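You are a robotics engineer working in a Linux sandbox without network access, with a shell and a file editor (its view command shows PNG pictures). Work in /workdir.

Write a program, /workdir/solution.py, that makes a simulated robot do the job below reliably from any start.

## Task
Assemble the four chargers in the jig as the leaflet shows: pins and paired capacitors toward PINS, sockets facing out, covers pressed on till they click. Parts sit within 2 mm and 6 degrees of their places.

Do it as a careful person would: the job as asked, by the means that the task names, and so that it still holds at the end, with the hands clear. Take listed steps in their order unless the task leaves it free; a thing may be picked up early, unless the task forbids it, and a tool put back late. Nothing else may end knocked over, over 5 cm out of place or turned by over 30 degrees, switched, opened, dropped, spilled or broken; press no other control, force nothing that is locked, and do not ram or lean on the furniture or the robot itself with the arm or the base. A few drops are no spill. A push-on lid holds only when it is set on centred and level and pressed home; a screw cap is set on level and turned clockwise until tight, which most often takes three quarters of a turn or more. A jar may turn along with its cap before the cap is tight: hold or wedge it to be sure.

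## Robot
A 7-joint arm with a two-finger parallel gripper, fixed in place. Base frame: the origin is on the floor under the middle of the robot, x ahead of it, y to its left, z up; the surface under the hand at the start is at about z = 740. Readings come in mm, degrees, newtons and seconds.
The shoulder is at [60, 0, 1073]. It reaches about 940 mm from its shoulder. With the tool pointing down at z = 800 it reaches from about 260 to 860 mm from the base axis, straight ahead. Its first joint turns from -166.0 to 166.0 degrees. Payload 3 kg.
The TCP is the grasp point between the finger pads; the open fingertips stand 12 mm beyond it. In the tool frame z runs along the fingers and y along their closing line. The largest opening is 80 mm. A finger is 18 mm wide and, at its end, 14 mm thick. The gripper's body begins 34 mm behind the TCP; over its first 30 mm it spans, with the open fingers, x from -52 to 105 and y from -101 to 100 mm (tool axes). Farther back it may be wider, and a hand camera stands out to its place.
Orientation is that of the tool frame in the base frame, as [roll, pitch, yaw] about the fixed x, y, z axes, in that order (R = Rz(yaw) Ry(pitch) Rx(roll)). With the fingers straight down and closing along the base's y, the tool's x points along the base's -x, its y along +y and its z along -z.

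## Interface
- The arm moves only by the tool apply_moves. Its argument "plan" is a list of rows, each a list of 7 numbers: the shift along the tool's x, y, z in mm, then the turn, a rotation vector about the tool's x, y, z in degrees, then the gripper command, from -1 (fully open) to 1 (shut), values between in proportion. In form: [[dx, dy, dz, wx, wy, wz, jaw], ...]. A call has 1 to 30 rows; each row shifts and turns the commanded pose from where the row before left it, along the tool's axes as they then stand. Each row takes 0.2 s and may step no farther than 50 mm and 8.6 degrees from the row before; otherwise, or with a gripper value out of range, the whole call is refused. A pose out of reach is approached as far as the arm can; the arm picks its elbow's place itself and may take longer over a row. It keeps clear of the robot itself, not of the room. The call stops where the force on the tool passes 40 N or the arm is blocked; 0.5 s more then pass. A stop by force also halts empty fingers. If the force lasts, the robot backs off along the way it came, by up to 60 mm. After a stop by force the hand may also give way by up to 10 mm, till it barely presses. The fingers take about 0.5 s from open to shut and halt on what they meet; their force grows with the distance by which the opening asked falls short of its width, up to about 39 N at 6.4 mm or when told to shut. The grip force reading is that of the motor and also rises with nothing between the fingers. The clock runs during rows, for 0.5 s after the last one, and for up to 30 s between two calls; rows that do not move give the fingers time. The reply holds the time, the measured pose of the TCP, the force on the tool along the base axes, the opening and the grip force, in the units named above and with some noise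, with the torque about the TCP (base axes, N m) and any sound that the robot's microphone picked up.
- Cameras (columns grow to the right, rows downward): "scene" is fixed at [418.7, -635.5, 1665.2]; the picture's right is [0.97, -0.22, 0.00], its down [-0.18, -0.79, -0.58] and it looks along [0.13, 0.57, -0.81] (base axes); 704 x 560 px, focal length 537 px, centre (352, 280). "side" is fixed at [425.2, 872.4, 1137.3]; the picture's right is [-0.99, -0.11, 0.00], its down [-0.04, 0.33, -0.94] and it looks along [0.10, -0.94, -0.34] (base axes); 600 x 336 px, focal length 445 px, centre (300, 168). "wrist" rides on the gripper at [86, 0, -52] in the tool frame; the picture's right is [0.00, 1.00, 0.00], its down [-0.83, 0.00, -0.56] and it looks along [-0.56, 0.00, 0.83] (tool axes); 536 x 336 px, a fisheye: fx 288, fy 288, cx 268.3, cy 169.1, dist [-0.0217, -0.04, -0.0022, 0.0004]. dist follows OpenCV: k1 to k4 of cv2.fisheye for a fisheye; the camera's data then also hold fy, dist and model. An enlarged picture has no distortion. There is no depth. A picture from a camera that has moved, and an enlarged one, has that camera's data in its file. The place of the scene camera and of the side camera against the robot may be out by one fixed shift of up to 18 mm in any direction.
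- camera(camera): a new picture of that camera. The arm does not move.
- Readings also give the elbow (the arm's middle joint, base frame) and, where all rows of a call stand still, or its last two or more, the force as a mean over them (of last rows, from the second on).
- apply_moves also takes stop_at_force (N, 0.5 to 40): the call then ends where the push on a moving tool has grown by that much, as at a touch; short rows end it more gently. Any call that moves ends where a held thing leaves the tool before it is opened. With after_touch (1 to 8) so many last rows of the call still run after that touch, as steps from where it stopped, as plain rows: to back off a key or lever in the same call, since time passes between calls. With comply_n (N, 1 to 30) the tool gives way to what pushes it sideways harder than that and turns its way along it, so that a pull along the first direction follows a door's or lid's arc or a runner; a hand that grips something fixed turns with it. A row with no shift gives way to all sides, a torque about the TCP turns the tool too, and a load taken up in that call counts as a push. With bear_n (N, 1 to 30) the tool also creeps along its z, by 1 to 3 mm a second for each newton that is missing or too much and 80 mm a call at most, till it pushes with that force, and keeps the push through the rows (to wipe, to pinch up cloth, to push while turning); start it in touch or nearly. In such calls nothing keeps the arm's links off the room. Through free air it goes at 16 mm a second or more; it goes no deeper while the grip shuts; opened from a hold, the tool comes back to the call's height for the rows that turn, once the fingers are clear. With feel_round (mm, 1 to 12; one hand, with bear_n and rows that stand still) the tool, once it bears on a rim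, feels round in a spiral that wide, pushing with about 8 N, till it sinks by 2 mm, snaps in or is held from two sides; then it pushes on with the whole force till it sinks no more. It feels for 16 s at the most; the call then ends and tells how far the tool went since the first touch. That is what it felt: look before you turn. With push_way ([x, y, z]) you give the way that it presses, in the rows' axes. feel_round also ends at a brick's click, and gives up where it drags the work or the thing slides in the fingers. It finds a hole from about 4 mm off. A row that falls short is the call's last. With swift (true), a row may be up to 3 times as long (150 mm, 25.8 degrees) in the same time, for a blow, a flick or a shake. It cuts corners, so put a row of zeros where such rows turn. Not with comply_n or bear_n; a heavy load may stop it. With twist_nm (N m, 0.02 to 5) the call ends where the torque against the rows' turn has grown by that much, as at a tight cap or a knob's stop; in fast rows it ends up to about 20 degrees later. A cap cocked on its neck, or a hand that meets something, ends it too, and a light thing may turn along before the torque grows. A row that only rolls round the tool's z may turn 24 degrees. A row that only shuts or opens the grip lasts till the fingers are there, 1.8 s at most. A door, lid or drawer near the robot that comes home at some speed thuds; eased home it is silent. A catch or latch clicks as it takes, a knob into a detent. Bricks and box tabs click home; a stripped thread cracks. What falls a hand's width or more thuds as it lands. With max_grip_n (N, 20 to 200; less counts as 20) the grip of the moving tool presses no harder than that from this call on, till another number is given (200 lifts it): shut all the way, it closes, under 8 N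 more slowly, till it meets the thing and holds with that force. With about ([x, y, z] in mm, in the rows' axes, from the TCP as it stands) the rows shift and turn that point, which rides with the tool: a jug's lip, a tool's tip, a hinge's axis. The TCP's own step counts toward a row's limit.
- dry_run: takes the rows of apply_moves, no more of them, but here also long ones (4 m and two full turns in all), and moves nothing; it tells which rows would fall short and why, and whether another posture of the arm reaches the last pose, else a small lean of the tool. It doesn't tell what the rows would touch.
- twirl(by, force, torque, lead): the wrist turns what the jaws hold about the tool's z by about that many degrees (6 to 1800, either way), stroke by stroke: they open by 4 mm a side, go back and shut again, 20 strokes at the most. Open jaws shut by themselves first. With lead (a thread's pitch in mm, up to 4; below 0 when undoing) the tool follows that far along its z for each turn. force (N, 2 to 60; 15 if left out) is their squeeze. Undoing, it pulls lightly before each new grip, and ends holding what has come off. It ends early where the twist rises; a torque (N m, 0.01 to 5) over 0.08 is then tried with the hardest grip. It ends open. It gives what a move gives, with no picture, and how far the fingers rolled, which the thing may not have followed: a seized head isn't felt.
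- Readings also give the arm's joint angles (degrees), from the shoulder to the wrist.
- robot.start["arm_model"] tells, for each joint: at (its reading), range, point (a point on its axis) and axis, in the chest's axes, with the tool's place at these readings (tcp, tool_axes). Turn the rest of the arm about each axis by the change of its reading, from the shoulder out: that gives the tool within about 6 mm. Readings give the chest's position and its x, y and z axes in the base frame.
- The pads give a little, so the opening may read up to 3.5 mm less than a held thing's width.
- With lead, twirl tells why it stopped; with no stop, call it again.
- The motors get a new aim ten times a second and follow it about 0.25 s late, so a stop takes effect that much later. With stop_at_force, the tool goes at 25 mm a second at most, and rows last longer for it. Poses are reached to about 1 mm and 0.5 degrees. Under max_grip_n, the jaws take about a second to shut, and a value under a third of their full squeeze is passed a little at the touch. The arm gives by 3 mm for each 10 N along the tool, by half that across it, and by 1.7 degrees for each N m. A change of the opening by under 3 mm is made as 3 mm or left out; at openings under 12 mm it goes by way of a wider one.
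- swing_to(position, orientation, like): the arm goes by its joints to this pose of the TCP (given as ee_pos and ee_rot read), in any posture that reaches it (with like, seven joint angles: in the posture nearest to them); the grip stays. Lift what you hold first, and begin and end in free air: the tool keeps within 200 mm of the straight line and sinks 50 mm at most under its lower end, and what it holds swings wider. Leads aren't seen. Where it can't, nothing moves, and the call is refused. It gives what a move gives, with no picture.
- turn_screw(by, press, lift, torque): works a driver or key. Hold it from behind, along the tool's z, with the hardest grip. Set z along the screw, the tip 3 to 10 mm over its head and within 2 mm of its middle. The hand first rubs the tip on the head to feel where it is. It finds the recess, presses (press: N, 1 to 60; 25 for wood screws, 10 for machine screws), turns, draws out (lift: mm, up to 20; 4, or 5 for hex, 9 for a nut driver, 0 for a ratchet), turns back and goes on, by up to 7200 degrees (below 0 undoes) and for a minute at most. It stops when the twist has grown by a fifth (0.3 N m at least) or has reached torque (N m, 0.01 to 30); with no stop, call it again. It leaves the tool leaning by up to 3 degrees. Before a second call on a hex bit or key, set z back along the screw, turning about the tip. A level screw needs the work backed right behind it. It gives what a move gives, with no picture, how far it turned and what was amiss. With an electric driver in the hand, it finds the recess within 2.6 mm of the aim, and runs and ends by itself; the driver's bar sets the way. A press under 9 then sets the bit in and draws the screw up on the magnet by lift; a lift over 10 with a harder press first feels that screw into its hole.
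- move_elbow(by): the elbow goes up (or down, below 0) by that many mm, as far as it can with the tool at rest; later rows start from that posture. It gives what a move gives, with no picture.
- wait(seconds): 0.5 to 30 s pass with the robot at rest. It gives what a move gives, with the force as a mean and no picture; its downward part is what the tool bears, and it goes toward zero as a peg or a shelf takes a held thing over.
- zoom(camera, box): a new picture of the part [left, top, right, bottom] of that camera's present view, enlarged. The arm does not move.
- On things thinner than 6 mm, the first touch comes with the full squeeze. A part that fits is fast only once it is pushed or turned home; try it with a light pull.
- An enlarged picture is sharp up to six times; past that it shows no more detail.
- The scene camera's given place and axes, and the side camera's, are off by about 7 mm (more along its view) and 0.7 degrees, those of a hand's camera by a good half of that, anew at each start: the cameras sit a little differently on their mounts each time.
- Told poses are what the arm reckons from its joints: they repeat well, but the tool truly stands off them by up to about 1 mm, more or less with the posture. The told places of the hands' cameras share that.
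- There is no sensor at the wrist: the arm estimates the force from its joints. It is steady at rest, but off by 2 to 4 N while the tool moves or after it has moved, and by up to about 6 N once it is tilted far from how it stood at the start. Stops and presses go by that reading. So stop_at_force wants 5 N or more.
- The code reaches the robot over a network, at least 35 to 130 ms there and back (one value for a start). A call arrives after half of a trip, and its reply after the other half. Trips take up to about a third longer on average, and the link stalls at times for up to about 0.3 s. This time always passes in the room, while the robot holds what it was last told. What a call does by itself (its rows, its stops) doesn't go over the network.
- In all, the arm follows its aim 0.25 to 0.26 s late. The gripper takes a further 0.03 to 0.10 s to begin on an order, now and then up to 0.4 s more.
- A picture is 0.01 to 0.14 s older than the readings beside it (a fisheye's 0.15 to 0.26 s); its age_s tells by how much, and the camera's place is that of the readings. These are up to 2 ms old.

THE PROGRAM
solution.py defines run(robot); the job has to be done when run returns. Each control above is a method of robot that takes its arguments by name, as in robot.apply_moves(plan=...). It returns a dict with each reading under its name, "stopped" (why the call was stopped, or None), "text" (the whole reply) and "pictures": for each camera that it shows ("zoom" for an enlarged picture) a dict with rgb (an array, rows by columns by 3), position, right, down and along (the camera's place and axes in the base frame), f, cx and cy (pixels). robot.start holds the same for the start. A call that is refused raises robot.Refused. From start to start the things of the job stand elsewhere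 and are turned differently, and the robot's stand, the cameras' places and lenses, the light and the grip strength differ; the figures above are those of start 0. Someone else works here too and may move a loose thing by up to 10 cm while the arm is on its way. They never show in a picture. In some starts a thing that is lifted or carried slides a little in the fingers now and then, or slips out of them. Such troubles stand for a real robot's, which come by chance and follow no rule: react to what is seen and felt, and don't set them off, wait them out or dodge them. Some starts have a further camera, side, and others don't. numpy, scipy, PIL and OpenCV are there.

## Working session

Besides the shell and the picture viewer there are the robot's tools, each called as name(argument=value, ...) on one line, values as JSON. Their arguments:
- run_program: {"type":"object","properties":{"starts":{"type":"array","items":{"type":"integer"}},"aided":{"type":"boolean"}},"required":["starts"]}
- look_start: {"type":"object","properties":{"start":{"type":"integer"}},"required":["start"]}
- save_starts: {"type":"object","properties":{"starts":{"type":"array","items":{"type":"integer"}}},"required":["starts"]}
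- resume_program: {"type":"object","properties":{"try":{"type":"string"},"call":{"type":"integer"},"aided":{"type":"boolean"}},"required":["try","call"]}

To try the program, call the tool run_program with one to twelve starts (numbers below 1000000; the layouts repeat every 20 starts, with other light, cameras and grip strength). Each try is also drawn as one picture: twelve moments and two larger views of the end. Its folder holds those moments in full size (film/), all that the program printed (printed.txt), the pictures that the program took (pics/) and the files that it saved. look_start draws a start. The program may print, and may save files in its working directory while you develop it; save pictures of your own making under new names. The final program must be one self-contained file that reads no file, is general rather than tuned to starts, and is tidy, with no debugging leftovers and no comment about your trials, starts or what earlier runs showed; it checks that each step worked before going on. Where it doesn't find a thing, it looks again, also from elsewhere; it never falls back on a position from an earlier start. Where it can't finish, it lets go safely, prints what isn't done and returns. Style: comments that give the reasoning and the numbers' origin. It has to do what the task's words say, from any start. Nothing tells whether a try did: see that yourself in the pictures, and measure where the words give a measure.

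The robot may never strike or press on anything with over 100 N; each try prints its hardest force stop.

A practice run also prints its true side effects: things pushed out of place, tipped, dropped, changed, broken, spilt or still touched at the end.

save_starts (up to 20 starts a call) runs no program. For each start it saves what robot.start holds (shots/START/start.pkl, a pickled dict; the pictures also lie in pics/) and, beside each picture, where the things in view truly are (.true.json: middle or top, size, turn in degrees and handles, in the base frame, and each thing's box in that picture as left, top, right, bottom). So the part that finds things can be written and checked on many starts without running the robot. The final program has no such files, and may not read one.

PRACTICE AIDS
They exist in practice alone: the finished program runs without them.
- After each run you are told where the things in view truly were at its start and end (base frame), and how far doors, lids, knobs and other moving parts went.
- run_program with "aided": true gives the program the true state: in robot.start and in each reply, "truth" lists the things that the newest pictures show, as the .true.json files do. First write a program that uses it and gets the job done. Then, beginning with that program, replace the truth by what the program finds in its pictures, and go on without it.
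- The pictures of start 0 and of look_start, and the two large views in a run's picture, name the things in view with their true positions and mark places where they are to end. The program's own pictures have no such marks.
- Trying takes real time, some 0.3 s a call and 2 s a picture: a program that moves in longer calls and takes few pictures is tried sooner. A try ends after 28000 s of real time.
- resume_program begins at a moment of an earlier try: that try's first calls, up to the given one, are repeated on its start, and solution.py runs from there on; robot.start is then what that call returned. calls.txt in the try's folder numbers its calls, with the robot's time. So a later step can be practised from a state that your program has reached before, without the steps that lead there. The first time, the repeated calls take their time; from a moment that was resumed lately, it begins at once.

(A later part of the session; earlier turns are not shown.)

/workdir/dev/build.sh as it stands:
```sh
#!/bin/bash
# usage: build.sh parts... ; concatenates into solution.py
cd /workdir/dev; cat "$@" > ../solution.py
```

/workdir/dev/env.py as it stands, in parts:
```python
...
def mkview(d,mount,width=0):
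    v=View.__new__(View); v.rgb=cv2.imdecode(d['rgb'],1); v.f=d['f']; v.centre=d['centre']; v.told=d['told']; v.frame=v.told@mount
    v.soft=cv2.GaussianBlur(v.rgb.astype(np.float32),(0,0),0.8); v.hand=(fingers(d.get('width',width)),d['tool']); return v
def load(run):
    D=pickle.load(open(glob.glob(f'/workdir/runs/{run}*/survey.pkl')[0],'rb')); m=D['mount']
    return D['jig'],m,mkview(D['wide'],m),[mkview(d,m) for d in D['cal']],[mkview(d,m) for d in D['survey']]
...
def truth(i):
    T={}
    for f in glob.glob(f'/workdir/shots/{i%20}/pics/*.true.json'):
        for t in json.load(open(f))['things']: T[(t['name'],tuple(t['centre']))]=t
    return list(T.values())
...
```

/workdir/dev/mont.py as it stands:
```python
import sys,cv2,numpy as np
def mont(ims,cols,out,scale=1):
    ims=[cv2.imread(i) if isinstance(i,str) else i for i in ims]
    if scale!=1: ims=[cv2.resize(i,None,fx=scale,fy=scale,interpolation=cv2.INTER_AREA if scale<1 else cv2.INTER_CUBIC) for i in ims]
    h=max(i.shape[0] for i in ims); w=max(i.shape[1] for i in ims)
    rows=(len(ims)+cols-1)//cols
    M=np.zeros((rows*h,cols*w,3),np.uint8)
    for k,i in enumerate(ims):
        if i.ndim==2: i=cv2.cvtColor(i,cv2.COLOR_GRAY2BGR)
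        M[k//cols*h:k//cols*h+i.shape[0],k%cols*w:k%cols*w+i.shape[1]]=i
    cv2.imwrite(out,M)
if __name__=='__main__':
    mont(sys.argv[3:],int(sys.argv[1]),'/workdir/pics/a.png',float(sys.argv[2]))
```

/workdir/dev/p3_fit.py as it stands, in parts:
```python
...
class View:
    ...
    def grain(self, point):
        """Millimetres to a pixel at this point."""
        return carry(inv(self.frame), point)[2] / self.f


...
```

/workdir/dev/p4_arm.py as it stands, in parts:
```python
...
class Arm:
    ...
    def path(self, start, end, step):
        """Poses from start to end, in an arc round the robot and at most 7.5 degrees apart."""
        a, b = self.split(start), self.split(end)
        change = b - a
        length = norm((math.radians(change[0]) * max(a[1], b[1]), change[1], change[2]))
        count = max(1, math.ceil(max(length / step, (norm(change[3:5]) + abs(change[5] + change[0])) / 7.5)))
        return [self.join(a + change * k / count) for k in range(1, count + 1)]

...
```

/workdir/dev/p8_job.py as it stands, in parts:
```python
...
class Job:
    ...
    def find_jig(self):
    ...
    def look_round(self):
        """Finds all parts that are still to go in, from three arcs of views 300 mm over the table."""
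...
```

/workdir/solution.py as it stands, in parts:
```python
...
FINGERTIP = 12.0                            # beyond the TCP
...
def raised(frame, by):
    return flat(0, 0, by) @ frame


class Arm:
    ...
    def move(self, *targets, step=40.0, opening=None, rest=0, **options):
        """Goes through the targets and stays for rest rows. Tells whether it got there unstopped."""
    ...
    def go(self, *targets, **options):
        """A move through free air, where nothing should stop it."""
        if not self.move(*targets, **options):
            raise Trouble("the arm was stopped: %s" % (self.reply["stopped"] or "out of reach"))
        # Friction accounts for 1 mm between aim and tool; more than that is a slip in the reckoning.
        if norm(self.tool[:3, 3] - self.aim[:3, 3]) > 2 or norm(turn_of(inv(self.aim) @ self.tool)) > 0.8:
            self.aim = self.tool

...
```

```bash
cd /workdir/dev; cat p8_job.py zdbg.py env.py rep.sh t8.py
```

```text
# ---------------------------------------------------------------------------
# The job
# ---------------------------------------------------------------------------

TABLE = 740.0       # about; a touch on the jig tells it exactly
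SEEN = 0.42         # a shape at its true pose has 0.5 to 0.9 support, at a wrong one under 0.4


class Job:
    def __init__(self, robot):
        self.arm = Arm(robot)
        self.jig = self.survey = None
        self.loose = []                             # the parts on the table
        self.nests = [[] for _ in NESTS]            # the parts in each nest, in the order they went in
        self.held = None                            # the part in the fingers; its frame is in the tool's
        self.grasp = None
        self.failed = collections.Counter()         # ways of gripping that went wrong on the present part

    @property
    def table(self):
        return self.jig[2, 3] - PLATE

    def bodies(self, but=None):
        return [(JIG, self.jig)] + [p.body for p in itertools.chain(*self.nests, self.loose) if p is not but]

    def around(self, place, but=None):
        """The bodies near enough to hide part of a thing at this place."""
        return [(shape, frame) for shape, frame in self.bodies(but) if norm(frame[:2, 3] - place[:2]) < shape.radius + 80]

    # Finding one's way about

    def find_jig(self):
        arm = self.arm
        ahead = arm.bearing(arm.tool[:3, 3])
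        for aside in (0, 30, -30, 60, -60):
            arm.go(arm.lookout(ahead + aside, 440, TABLE + 380, 0, 20), opening=0, rest=2)
            score, jig = spot_jig(arm.zoom(30, 160, 506, 180), TABLE + PLATE)
            # The guides match at 0.9 where the jig is in full view; anything else stays under 0.6.
            if score < 0.6 or arm.strain(arm.viewing(jig[:3, 3], arm.bearing(jig[:3, 3]), 20, 330)) > 20:
                continue
            arm.go(arm.viewing(jig[:3, 3], arm.bearing(jig[:3, 3]), 20, 330), rest=2)
            view = arm.look(box_round(JIG, jig, 30))
            jig = fit([view], JIG, spot_jig(view, TABLE + PLATE)[1], (2, 2, 2, 1e-4, 1e-4, 1), (), BLUE).frame
            views = []
            for heading, tilt in ((180, 0), (90, 0), (0, -10), (-80, 0), (0, 25)):
                arm.go(arm.viewing(jig[:3, 3], arm.bearing(jig[:3, 3]) + heading, tilt, 200), rest=2)
                views.append(arm.look(carry(jig, rect(-70, 80, -80, 80, 0))))
            jig, _, support = calibrate(views, jig, 5)
            if support > 0.6:
                jig[2, 3] = self.touch_plate(jig)
                self.jig, arm.mount, _ = calibrate(views, jig, 1e-3)
                return
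        raise Trouble("the jig was not found")

    def touch_plate(self, jig):
        """The plate's height, felt with shut fingers between nests 2 and 3."""
        arm = self.arm
        on_plate = hand_pose(jig[:3, 3] + (0, 0, FINGERTIP), yaw_of(jig))
        arm.go(raised(on_plate, 60), raised(on_plate, 8), rest=1)
        # Pictures give the height to 2 mm. An aim 4 mm under it presses with 5 to 15 N.
        arm.move(raised(on_plate, -4), step=3, rest=2, stop_at_force=20)
        height = arm.tool[2, 3] - FINGERTIP
        arm.go(raised(on_plate, 200))
        return height

    def look_round(self):
        """Finds all parts that are still to go in, from three arcs of views 300 mm over the table."""
        arm, views = self.arm, []
        ahead = arm.bearing(self.jig[:3, 3])
        if self.survey:
            self.travel(arm.lookout(ahead - 51, 380, self.table + 300, 0, 20))
        for distance, heading, tilt, bearings in ((380, 0, 20, (-51, -17, 17, 51)), (620, 0, 15, (39, 13, -13, -39)),
                                                  (830, 180, 10, (-40, -20, 0, 20, 40))):
            for bearing in bearings:
                arm.go(arm.lookout(ahead + bearing, distance, self.table + 300, heading, tilt), step=50, opening=0, rest=2)
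                views += [arm.zoom(14, 140, 288, 150), arm.zoom(248, 140, 522, 150)]
        self.survey = Survey(views, self.jig, self.missing())
        self.loose = list(self.survey.parts)

    def missing(self):
        return [step[colour] for colour, nest in zip(COLOURS, self.nests) for step in STEPS[len(nest):]]

    def travel(self, target, opening=None):
        """Lifts the hand, takes it over the target by the lowest clear way, and lowers it there."""
        arm, ground = self.arm, Ground(self.survey, self.bodies())
        opening = arm.opening if opening is None else opening
        points = np.vstack(hand_points(arm.width if self.held else max(opening, arm.width)))
        if self.held:
            points = np.vstack([points, carry(self.held.frame, underside(self.held.kind.shape))])
        lift, *rest = plan_route(arm, ground, points, arm.aim, target)
        # A pose given twice is a pause, which keeps the arm from cutting that corner.
        if lift[2, 3] > arm.aim[2, 3] + 1:
            arm.go(lift, step=15)
        arm.raise_elbow()
        arm.go(*rest, rest[-1], target, step=35 if self.held else 50, opening=opening, rest=2)

    # Picking up and setting down

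    def inspect(self, part):
        """Takes a close look at a part on the table; tells whether it is there, and corrects its pose."""
        view = self.arm.look(box_round(*part.body, 12))
        match = fit([view], *part.body, (2.5, 2.5, 0.5, 0.01, 0.01, 3), self.around(part.middle, part), BLUE)
        if match.support > SEEN:
            part.frame = right_way_round(part.kind, [view], match.frame)
        return match.support > SEEN

    def plan(self, part, ground, keep=0.0):
        """The best grasp; keep: the price of turning the hand from how it stands."""
        def extra(tool, handle, side):
            turning = norm(turn_of(inv(self.arm.tool) @ tool))
            return turning / 200 + keep * min(1, turning / 5) + 8 * self.failed[part.kind, handle, side]

        return plan_grasp(self.arm, ground, part, extra)

    def easiest(self, kind):
        ground = Ground(self.survey, self.bodies())
        plans = [(self.plan(part, ground), part) for part in self.loose if part.kind is kind]
        plans = [(grasp.cost, part) for grasp, part in plans if grasp]
        if not plans:
            raise Trouble("no %s can be seen and reached" % kind.name)
        return min(plans, key=lambda plan: plan[0])[1]

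    def pick_up(self, part):
        arm, looked = self.arm, None
        for _ in range(4):
            grasp = self.plan(part, Ground(self.survey, self.bodies()), 0 if looked is None else 4)
            if grasp is None:
                raise Trouble("the %s cannot be reached" % part.kind.name)
            if looked is not None and norm((inv(looked) @ grasp.tool)[:3, 3]) < 12 and norm(turn_of(inv(looked) @ grasp.tool)) < 15:
                break
            self.travel(raised(grasp.tool, 45), grasp.opening)
            looked = grasp.tool
            if not self.inspect(part):
                raise Trouble("the %s is not where it was" % part.kind.name)
        self.grasp = grasp
        self.failed[part.kind, grasp.handle, grasp.side] += 1
        arm.opening = grasp.opening
        aim = arm.steer(grasp.tool, (32, 22))
        if not arm.move(aim, step=5, rest=1, stop_at_force=9) and arm.tool[2, 3] > grasp.tool[2, 3] + 2:
            raise Trouble("the fingers met something on the way to the %s" % part.kind.name)
        arm.set_opening(0)
        # The pads give, so the opening reads up to 3.5 mm less than the width held.
        if not grasp.handle.width - 4 < arm.width < grasp.opening - 3:
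            raise Trouble("the fingers missed the %s" % part.kind.name)
        self.loose.remove(part)
        # Shutting centres the part between the pads and turns it square to them.
        square = grasp_pose(grasp.handle, grasp.side, 0, grasp.pitch, 0, grasp.opening)
        self.held = Part(part.kind, pose((inv(arm.tool) @ grasp.tool)[:3, 3] * (1, 0, 1)) @ inv(square))

    def see_hold(self, view, spread):
        """Measures how the part lies in the fingers; spread is in the tool's axes. Tells whether it shows."""
        shape = Shape(moved(self.held.kind.shape.solids, self.held.frame))
        tool = self.arm.tool
        match = fit([view], shape, tool, spread)
        if match.support > SEEN:
            self.held.frame = inv(tool) @ match.frame @ self.held.frame
        return match.support > SEEN

    def let_go(self):
        """Opens just enough, and gives the part as it then lies."""
        arm = self.arm
        part = Part(self.held.kind, arm.tool @ self.held.frame)
        self.held = None
        arm.set_opening(min(80, arm.width + 8))
        return part

    def set_down(self):
        """Lays the held part on a bare place where its first handle can be taken."""
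        arm = self.arm
        place = plan_place(arm, Ground(self.survey, self.bodies()), self.survey.top, self.held)
        tool = place @ inv(self.held.frame)
        self.travel(raised(tool, 30))
        arm.move(raised(tool, -2), step=5, rest=1, stop_at_force=7)
        part = Part(self.let_go().kind, place)
        self.loose.append(part)
        arm.go(raised(arm.aim, 45), step=15, rest=2)
        return part

    # Putting in

    def seat(self, kind, nest):
        """Where a part of this kind belongs."""
        return (self.nests[nest][0].frame if self.nests[nest] else self.jig @ flat(0, NESTS[nest], 0)) @ kind.seat

    def fit_for_seating(self):
        """Whether the part can go in as it is held: nearly upright, with the fingertips over the shell's rim."""
        kind, tool = self.held.kind, inv(self.held.frame)
        tips = carry(tool, hand_points(self.arm.width)[0])[:, 2].min()
        lowest = {"shell": 0.5, "cover": 0.5}.get(kind.role, DEPTH - 0.7)
        return (self.grasp.handle is kind.handles[0] and tips > lowest and tool[2, 2] < -math.cos(math.radians(18))
                and abs(tool[0, 3] - self.grasp.handle.x) < 12)

    def line_up(self, nest, spread):
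        """Looks at the held part over its nest, and gives the tool's pose at which the part is home."""
        arm, kind = self.arm, self.held.kind
        view = arm.look(np.vstack([box_round(kind.shape, arm.tool @ self.held.frame, 6),
                                   box_round(kind.shape, self.seat(kind, nest), 10)]))
        if not self.see_hold(view, spread):
            raise Trouble("the %s does not show in the fingers" % kind.name)
        held = (kind.shape, arm.tool @ self.held.frame)
        if kind.role == "socket" and port_outward([view], held[1]) < 0:
            self.held.frame = self.held.frame @ flat(0, 0, 0, 180)
        # Jig, shell and held part are measured in the same picture, so the camera's errors cancel.
        others = self.around(held[1][:3, 3])[1:] + [held]
        jig = fit([view], JIG, self.jig, (1, 1, 0.5, 0.01, 0.01, 0.3), others, BLUE)
        error = jig.frame @ inv(self.jig) if jig.support > SEEN else np.eye(4)
        if self.nests[nest]:
            shell = self.nests[nest][0]
            others = [(shape, error @ frame) for shape, frame in self.around(shell.middle, shell)] + [held]
            match = fit([view], shell.kind.shape, error @ shell.frame, (0.5, 0.5, 0.2, 0.01, 0.01, 0.4), others)
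            if match.support > SEEN:
                shell.frame = inv(error) @ match.frame
        return error @ self.seat(kind, nest) @ inv(self.held.frame)

    def put_in(self, nest):
        """Seats the held part. Tells whether it could; if not, the part has to be taken anew."""
        arm, kind = self.arm, self.held.kind
        if kind.either_way and self.held.frame[0, 0] > 0:
            self.held.frame = self.held.frame @ flat(0, 0, 0, 180)
        home = self.seat(kind, nest) @ inv(self.held.frame)
        for attempt in range(3):
            for _ in range(3):
                self.travel(raised(home, kind.entry + 22))
                before, home = home, self.line_up(nest, (2.5, 0.6, 2.5, 0.5, 4, 1))
                if norm(turn_of(inv(before) @ home)) < 30:
                    break
            if not self.fit_for_seating():
                return False
            arm.go(raised(home, kind.entry + 7), step=15, rest=2)
            home = self.line_up(nest, (1, 0.5, 1, 0.5, 1.5, 0.7))
            aim = arm.steer(home, kind.entry + np.array((5.5, 4, 2.5, 1.2)))
            if self.lower(home, aim, feel=attempt > 0) and (kind.role != "cover" or self.press(aim)):
                return True
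            arm.go(raised(arm.aim, kind.entry + 12), step=5)
        return False

    def lower(self, home, aim, feel):
        """Lowers the part into its place by small steps, and tells whether it went all the way."""
        arm, kind = self.arm, self.held.kind
        for height in (kind.entry - 2, kind.entry - 4.5, 2 if kind.role == "cover" else -1.2):
            arm.move(raised(aim, height), step=1.5, rest=1, stop_at_force=14)
            # The arm gives by 0.4 mm a newton, so a tool that stays behind its aim rests on something.
            if arm.tool[2, 3] - home[2, 3] > max(height, 0) + 1.6:
                if not feel:
                    return False
                arm.move(rest=2, bear_n=10, feel_round=3)
                arm.aim = arm.tool
                return arm.tool[2, 3] - home[2, 3] < (3 if kind.role == "cover" else 1.2)
        return True

    def press(self, aim):
        """Presses a cover till it clicks: that takes 22 N, or an aim 9 mm too deep; the arm stops at 40 N."""
        arm = self.arm
        arm.sounds = ""
        for depth in (10.5, 13):
            if "snap" not in arm.sounds:
                arm.move(raised(aim, -depth), step=1.5, rest=2)
        return "snap" in arm.sounds

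    def release(self, nest):
        """Takes the load off, lets go, and looks whether the part sits as it should."""
        arm = self.arm
        arm.move(pose((*arm.aim[:2, 3], arm.tool[2, 3] - 0.3), arm.aim[:3, :3]), step=4, rest=1)
        kind = self.let_go().kind
        arm.go(raised(arm.aim, 45), step=15, rest=2)
        seat = self.seat(kind, nest)
        view = arm.look(box_round(kind.shape, seat, 12))
        match = fit([view], kind.shape, seat, (1, 1, 0.7, 1, 1, 1), self.around(seat[:3, 3]))
        off = inv(seat) @ match.frame
        if match.support < SEEN or norm(off[:3, 3]) > 1.7 or norm(turn_of(off)) > 4:
            raise Trouble("the %s does not sit in its place" % kind.name)
        self.nests[nest].append(Part(kind, seat))

    def add(self, kind, nest):
        """Fetches a part of this kind and seats it, by way of the table where the first grip will not do."""
        part = self.easiest(kind)
        for _ in range(4):
            self.pick_up(part)
            if self.fit_for_seating() and self.put_in(nest):
                return self.release(nest)
            part = self.set_down()
        raise Trouble("the %s would not go in" % kind.name)

    def recover(self):
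        """Empties the hand and takes a new look at everything."""
        arm = self.arm
        arm.move(raised(arm.aim, 15), step=5, rest=1)
        if self.held and arm.width > 4:
            self.set_down()
        self.held = None
        if arm.opening == 0 and arm.width > 4:
            arm.set_opening(min(80, arm.width + 12))
        self.look_round()

    def work(self):
        self.find_jig()
        self.look_round()
        for number, step in enumerate(STEPS):
            for nest, colour in enumerate(COLOURS):
                self.failed.clear()
                for _ in range(4):
                    if len(self.nests[nest]) != number:
                        break
                    try:
                        self.add(step[colour], nest)
                    except Trouble as trouble:
                        print("Nest %d: %s." % (nest + 1, trouble))
                        if "can be seen" in str(trouble):
                            break
                        self.recover()


def run(robot):
    job = Job(robot)
    job.work()
    job.arm.move(raised(job.arm.aim, 150))
    print("not done:", [k.name for k in job.missing()])


# ---- development hooks (not part of the final program) ----
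import pickle as _pk, sys as _sys, time as _time
np.set_printoptions(suppress=True,precision=2,linewidth=200)
_N=[0]; _JOB=[None]; _CALL=[0]
def f6(F): return ' '.join('%.1f'%v for v in np.r_[F[:3,3],turn_of(F)])
def _log(*a):
    print('[%d %.0f]'%(_CALL[0],_JOB[0].arm.reply['time']),*a,file=_LOG,flush=True)
_LOG=None
def _draw(view,shape,frame,others,ground):
    im=view.rgb[...,::-1].copy(); sp=max(.5,3*view.grain(carry(frame,shape.middle)))
    i,_,_=visible_edges(view,shape,frame,others,ground,sp)
    for u,v in view.project(carry(frame,shape.samples(sp)[0][i])): im[int(round(v)),int(round(u))]=(0,255,0)
    return im
def _plain(v): return dict(rgb=cv2.imencode('.png',v.rgb)[1],f=v.f,centre=v.centre,told=v.told,tool=v.hand[1],width=getattr(v,'width',0))
_fit=fit
def fit(views,shape,frame,spread,others=(),ground=ANY):
    m=_fit(views,shape,frame,spread,others,ground); who=_sys._getframe(1).f_code.co_name
    if who not in('recognise','<listcomp>') and len(views)==1:
        _N[0]+=1; tag=who+('_jig' if shape is JIG else '')
        _log('   fit',_N[0],tag,'%.2f'%m.support,'|',f6(inv(frame)@m.frame))
        if shape is not JIG or m.support<.5: cv2.imwrite('f%03d_%s.jpg'%(_N[0],tag),_draw(views[0],shape,m.frame,others,ground))
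        _pk.dump(dict(view=_plain(views[0]),mount=_JOB[0].arm.mount,solids=shape.solids,frame=frame,spread=spread,others=[(s.solids,f) for s,f in others],ground=ground),open('f%03d.pkl'%_N[0],'wb')) if m.support<.55 else 0
    return m
def _wrap(cls,name,after=None,before=None):
    f=getattr(cls,name)
    def g(self,*a,**k):
        if before: before(self,*a,**k)
        r=f(self,*a,**k)
        if after: after(self,r,*a,**k)
        return r
    setattr(cls,name,g)
def _init(self,r,robot):
    global _LOG
    _JOB[0]=self; _LOG=open('log.txt','w')
_wrap(Job,'__init__',_init)
def _note(self,reply):
    _CALL[0]+=1
    if reply.get('stopped') or 'out of reach' in reply['text'] or reply.get('heard'): _log('  !',str(reply.get('stopped'))[:60],reply.get('heard'),reply['force'],reply['width'],reply['ee_pos'],[l for l in reply['text'].split('\n') if 'out of reach' in l],reply['joint angles'])
_wrap(Arm,'note',before=_note)
def _moved(self,r,*t,**k):
    e=inv(self.aim)@self.tool; who=_sys._getframe(2).f_code.co_name
    if who in('lower','press','touch_plate','set_down') or norm(e[:3,3])>2 or norm(turn_of(e))>.8: _log('    mv',who,'z %.1f'%self.tool[2,3],'err',(self.tool[:3,3]-self.aim[:3,3]).round(1),'%.1f'%norm(turn_of(e)),'F',self.reply['force'],self.width)
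_wrap(Arm,'move',_moved)
def _zoom(s,v,*a):
    v.width=s.width; _CALL[0]+=1
_wrap(Arm,'zoom',_zoom)
_wrap(Arm,'steer',lambda s,r,home,h:_log('   steered',(s.tool[:3,3]-raised(home,h[-1])[:3,3]).round(2),turn_of(s.tool@inv(home)).round(2)))
_wrap(Job,'find_jig',lambda s,r:_log('jig',f6(s.jig),'mount',f6(s.arm.mount)))
_S=[0]
def _sv(s,r):
    _S[0]+=1
    _log('survey',len(s.loose),'of',len(s.missing()),[k.name for k in (collections.Counter(s.missing())-collections.Counter(p.kind for p in s.loose)).elements()])
    _pk.dump(dict(jig=s.jig,mount=s.arm.mount,survey=[_plain(v) for v in s.survey.views],nests=[[(p.kind.name,p.frame) for p in n] for n in s.nests]),open('survey%d.pkl'%_S[0],'wb'))
_wrap(Job,'look_round',_sv)
_wrap(Job,'add',before=lambda s,k,n:_log('== ',k.name,n+1))
def _pick(s,r,p):
    g=s.grasp; _log(' picked',p.middle[:2].round(),'cost %.0f h%d side%d slew%d pitch%d roll%d'%(g.cost,p.kind.handles.index(g.handle),g.side,g.slew,g.pitch,g.roll),'w',s.arm.width,'err',f6(inv(g.tool)@s.arm.tool))
_wrap(Job,'pick_up',_pick)
_wrap(Job,'set_down',lambda s,r:_log(' SET DOWN',f6(r.frame)))
_wrap(Job,'lower',lambda s,r,home,*a,**k:_log(' lowered' if r else ' JAMMED',(s.arm.tool[:3,3]-home[:3,3]).round(1)))
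_wrap(Job,'recover',before=lambda s:_log('RECOVER',_sys.exc_info()[1]))

_wrap(Arm,'raise_elbow',before=lambda s:_log('  elbow',s.reply['joint angles'],s.reply['elbow']) if abs(s.reply['joint angles'][2])>25 else 0)
def _drop(s):
    if s.held and s.arm.width<4:
        P=s.arm.tool@s.held.frame; a=s.arm; _log('DROP',s.held.kind.name,'tool at',carry(inv(s.jig),P[:3,3]).round(),'vs jig')
        views=[]; c=np.r_[P[:2,3],s.table+10]; kind=s.held.kind; s.held=None
        for h,t in ((0,0),(90,0),(180,0),(-90,0),(0,30)):
            T=a.viewing(c,a.bearing(c)+h,t,210)
            if a.strain(T)<20 and Ground(s.survey,s.bodies()).crowding(T,hand_points(0))<1:
                s.travel(T,0); views.append(a.look(c+np.array(rect(-100,100,-100,100,0))))
        _pk.dump(dict(jig=s.jig,mount=a.mount,kind=kind.name,at=P,survey=[_plain(v) for v in views],loose=[(p.kind.name,p.frame) for p in s.loose],nests=[[(p.kind.name,p.frame) for p in n] for n in s.nests]),open('drop%d.pkl'%_S[0],'wb'))
_wrap(Job,'recover',before=_drop)
import sys,os,glob,pickle,json,time
sys.path.insert(0,'/workdir/dev')
for _p in sorted(glob.glob('/workdir/dev/p[0-9]_*.py')): exec(compile(open(_p).read(),_p,'exec'))
from mont import mont
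np.set_printoptions(suppress=True,precision=2,linewidth=160)
def f6(F): return np.r_[F[:3,3],turn_of(F)].round(2).tolist()
def mkview(d,mount,width=0):
    v=View.__new__(View); v.rgb=cv2.imdecode(d['rgb'],1); v.f=d['f']; v.centre=d['centre']; v.told=d['told']; v.frame=v.told@mount
    v.soft=cv2.GaussianBlur(v.rgb.astype(np.float32),(0,0),0.8); v.hand=(fingers(d.get('width',width)),d['tool']); return v
def load(run):
    D=pickle.load(open(glob.glob(f'/workdir/runs/{run}*/survey.pkl')[0],'rb')); m=D['mount']
    return D['jig'],m,mkview(D['wide'],m),[mkview(d,m) for d in D['cal']],[mkview(d,m) for d in D['survey']]
def draw(view,shape,frame,others=(),ground=ANY,im=None,col=(0,255,0),up=1):
    if im is None: im=cv2.resize(view.rgb[...,::-1].copy(),None,fx=up,fy=up,interpolation=cv2.INTER_CUBIC)
    sp=max(.5,3*view.grain(carry(frame,shape.middle)))
    i,_,_=visible_edges(view,shape,frame,others,ground,sp)
    for u,v in (view.project(carry(frame,shape.samples(sp)[0][i]))+.5)*up-.5: im[int(round(v)),int(round(u))]=col
    return im
def truth(i):
    T={}
    for f in glob.glob(f'/workdir/shots/{i%20}/pics/*.true.json'):
        for t in json.load(open(f))['things']: T[(t['name'],tuple(t['centre']))]=t
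    return list(T.values())
def load2(run,k=1):
    D=pickle.load(open(glob.glob(f'/workdir/runs/{run}*/survey{k}.pkl')[0],'rb')); m=D['mount']
    return D['jig'],m,[mkview(d,m) for d in D['survey']],D
def crops(S,P,n=6,r=45,size=220):
    out=[]
    for v in best_views(S,np.array(P,float),n):
        c=v.project(np.array(P,float)); h=r/v.grain(np.array(P,float)); M=np.array([[size/2/h,0,size/2-c[0]*size/2/h],[0,size/2/h,size/2-c[1]*size/2/h]])
        out.append(cv2.warpAffine(v.rgb[...,::-1].copy(),M,(size,size),flags=cv2.INTER_CUBIC))
    return out
ALL={k.name:k for st in STEPS for k in st.values()}
class _R: pass
def mkarm(n=0):
    r=_R(); r.start=pickle.load(open(f'/workdir/shots/{n%20}/start.pkl','rb')); return Arm(r)
def resurvey(run,k=1):
    jig,m,S,D=load2(run,k); nests=[[Part(ALL[n],f) for n,f in N] for N in D['nests']]
    want=[st[c] for c,N in zip(COLOURS,nests) for st in STEPS[len(N):]]
    sv=Survey(S,jig,want); return jig,sv,nests
#!/bin/bash
# short report of runs: rep.sh 018
for d in /workdir/runs/$1*; do echo "## $d"; grep -h 'RECOVER\|DROP\|JAMMED\|SET DOWN\|  ! \|survey\|elbow\| mv go\|cost [1-9][0-9]\|HUNT' $d/log.txt | grep -v 'None snap' | cut -c1-${2:-170}; awk '/ fit /{ if ($6+0<0.5) print }' $d/log.txt | cut -c1-100; tail -1 $d/printed.txt | cut -c1-200; done
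from env import *
from t5 import rec
import t5
ims=[]
for run,k,xy in (('018_start28',2,(870,168)),('018_start25',2,(865,265))):
    jig,sv,nests=resurvey(run,k); arm=mkarm()
    G=Ground(sv,[(JIG,jig)]+[p.body for p in sv.parts]); p=min(sv.parts,key=lambda p:norm(p.middle[:2]-xy))
    g=plan_grasp(arm,G,p,lambda *a:0); print(p.kind.name,p.middle,yaw_of(p.frame),g.cost,g[2:],arm.strain(g.tool))
    pts=hand_points(g.opening); gap=G.gap(carry(g.tool,pts[1])); print(gap.min(),pts[1][gap.argmin()],carry(inv(jig),carry(g.tool,pts[1][gap.argmin()])))
    t5.T=T=jig@flat(0,0,-PLATE)
    for v in best_views(sv.views,p.middle+(0,60,0),2):
        im=rec(v,(0,0,0),(1,0,0),(0,1,0),(120,400),(160,460),.8)
        a,b=np.meshgrid(np.arange(400,120,-.8),np.arange(460,160,-.8),indexing='ij'); P=carry(T,np.stack([a,b,a*0],-1))
        H=cv2.remap(sv.fixtures,sv.sheet.cells(P).astype(np.float32),None,cv2.INTER_NEAREST); im[cv2.Canny(np.minimum(H,124).astype(np.uint8),60,100)>0]=(0,0,255)
        for q in carry(inv(T)@g.tool,np.vstack(pts)): cv2.circle(im,(int((460-q[1])/.8),int((400-q[0])/.8)),1,(255,255,255) if q[2]<124 else (255,0,255),-1)
        ims.append(im)
mont(ims,4,'/workdir/pics/a.png',.9)
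```

View /workdir/start0/pics/000_scene.png

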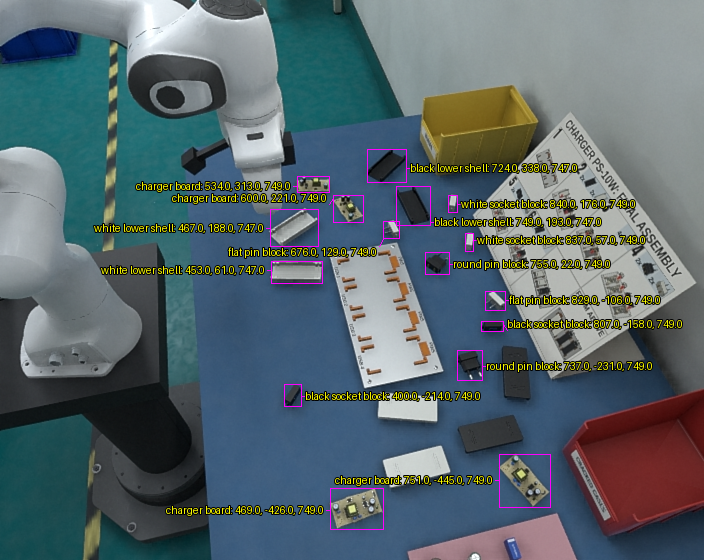

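```bash
cd /workdir; ls runs/*/survey*.pkl runs/*/drop*.pkl; du -sh runs; df -h . | tail -1; cat dev/t5.py dev/t6.py dev/mont.py; python3 -c "
import sys; sys.path.insert(0,'dev')
from env import *
D=pickle.load(open('runs/018_start24/drop1.pkl','rb'))
for d in D['survey']:
    v=mkview(d,D['mount']); print(v.rgb.shape,v.f,v.grain(np.r_[D['at'][:2,3],750]))
print(D['at'][:3,3]); print(truth(0)[0])
"
```

```text
runs/011_start14/survey.pkl
runs/013_start24/survey.pkl
runs/014_start24/survey.pkl
runs/014_start25/survey.pkl
runs/014_start27/survey.pkl
runs/014_start28/survey.pkl
runs/014_start32/survey.pkl
runs/014_start34/survey.pkl
runs/016_start0/survey1.pkl
runs/016_start0/survey2.pkl
runs/016_start0/survey3.pkl
runs/016_start0/survey4.pkl
runs/016_start0/survey5.pkl
runs/016_start0/survey6.pkl
runs/016_start0/survey7.pkl
runs/018_start24/drop2.pkl
runs/018_start24/survey1.pkl
runs/018_start24/survey2.pkl
runs/018_start24/survey3.pkl
runs/018_start25/survey1.pkl
runs/018_start25/survey2.pkl
runs/018_start25/survey3.pkl
runs/018_start28/survey1.pkl
runs/018_start28/survey2.pkl
runs/018_start28/survey3.pkl
runs/018_start28/survey4.pkl
runs/018_start28/survey5.pkl
runs/018_start28/survey6.pkl
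895M	runs
/dev/vda        252G  2.4G   79G   3% /
from env import *
from meas import grid
jig,m,w,cal,S=load('014_start25')
T=jig@flat(0,0,-PLATE)
def rec(v,O,U,V,ur,vr,res=.8):
    a,b=np.meshgrid(np.arange(ur[1],ur[0],-res),np.arange(vr[1],vr[0],-res),indexing='ij')
    P=carry(T,np.array(O)+a[...,None]*np.array(U)+b[...,None]*np.array(V))
    return grid(cv2.remap(v.rgb[...,::-1].copy(),v.project(P).astype(np.float32),None,cv2.INTER_LINEAR),ur,vr,res,50)
if __name__=='__main__':
  ims=[rec(S[i],(0,0,0),(1,0,0),(0,1,0),(100,420),(100,520),1) for i in (8,11,25,23)]+[rec(S[i],(0,0,0),(1,0,0),(0,1,0),(100,420),(-620,-200),1) for i in (12,15,16,17)]
  mont(ims,4,'/workdir/pics/a.png',.85)
  for i in (8,11,25,23,12,15,16,17): print(i,carry(inv(T),S[i].place))
from env import *
from t5 import rec
for run in ('014_start24','014_start25','014_start27','014_start28','014_start32','014_start34'):
    jig,m,w,cal,S=load(run); T=jig@flat(0,0,-PLATE); table=table_colour(S,jig); out=[]
    for name,(xr,yr) in dict(pad=((-60,150),(-600,-480)),leaf=((290,350),(-150,150)),red=((245,330),(-450,-360)),yel=((245,330),(370,470))).items():
        P=carry(T,[(x,y,0) for x in np.linspace(*xr,12) for y in np.linspace(*yr,12)])
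        C=np.vstack([v.pick(v.soft,v.project(P)[None])[0][v.holds(v.project(P))] for v in S])/table
        r=C[:,0]/C[:,2]; g=C[:,1]/C[:,2]
        out.append(f"{name} R/B {np.percentile(r,[15,50,85]).round(1)} G/B {np.percentile(g,[15,50,85]).round(2)} B {np.percentile(C[:,2],[15,50,85]).round(2)}")
    print(run,table.round()); print('\n'.join(out))
import sys,cv2,numpy as np
def mont(ims,cols,out,scale=1):
    ims=[cv2.imread(i) if isinstance(i,str) else i for i in ims]
    if scale!=1: ims=[cv2.resize(i,None,fx=scale,fy=scale,interpolation=cv2.INTER_AREA if scale<1 else cv2.INTER_CUBIC) for i in ims]
    h=max(i.shape[0] for i in ims); w=max(i.shape[1] for i in ims)
    rows=(len(ims)+cols-1)//cols
    M=np.zeros((rows*h,cols*w,3),np.uint8)
    for k,i in enumerate(ims):
        if i.ndim==2: i=cv2.cvtColor(i,cv2.COLOR_GRAY2BGR)
        M[k//cols*h:k//cols*h+i.shape[0],k%cols*w:k%cols*w+i.shape[1]]=i
    cv2.imwrite(out,M)
if __name__=='__main__':
    mont(sys.argv[3:],int(sys.argv[1]),'/workdir/pics/a.png',float(sys.argv[2]))Traceback (most recent call last):
  File "<string>", line 4, in <module>
    D=pickle.load(open('runs/018_start24/drop1.pkl','rb'))
                  ~~~~^^^^^^^^^^^^^^^^^^^^^^^^^^^^^^^^^^^
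FileNotFoundError: [Errno 2] No such file or directory: 'runs/018_start24/drop1.pkl'
```

```bash
cd /workdir/dev; python3 - <<'E'
s=open('p8_job.py').read()
old=s[s.index('        arm.go(raised(on_plate, 60), raised(on_plate, 8), rest=1)'):s.index('        height = arm.tool[2, 3] - FINGERTIP')]
new='''        arm.go(raised(on_plate, 60), raised(on_plate, 20), rest=1)
        arm.go(raised(on_plate, 6), step=5, rest=1)
        # Pictures give the height to 2 mm. A tool that stays 1.5 mm behind its aim presses with 4 N.
        for depth in (3, 6, 9):
            moving = arm.move(raised(on_plate, -depth), step=1, rest=2, stop_at_force=15)
            if not moving or arm.tool[2, 3] > arm.aim[2, 3] + 1.5:
                break
'''
open('p8_job.py','w').write(s.replace(old,new))
E
cat > xs.py <<'E'
def run(robot):
    job = Job(robot); job.find_jig(); job.look_round()
    print(len(job.loose))
E
./build.sh p[1-8]_*.py zdbg.py xs.py; python3 -c "import ast;ast.parse(open('/workdir/solution.py').read())"
```

```text
(no output)
```

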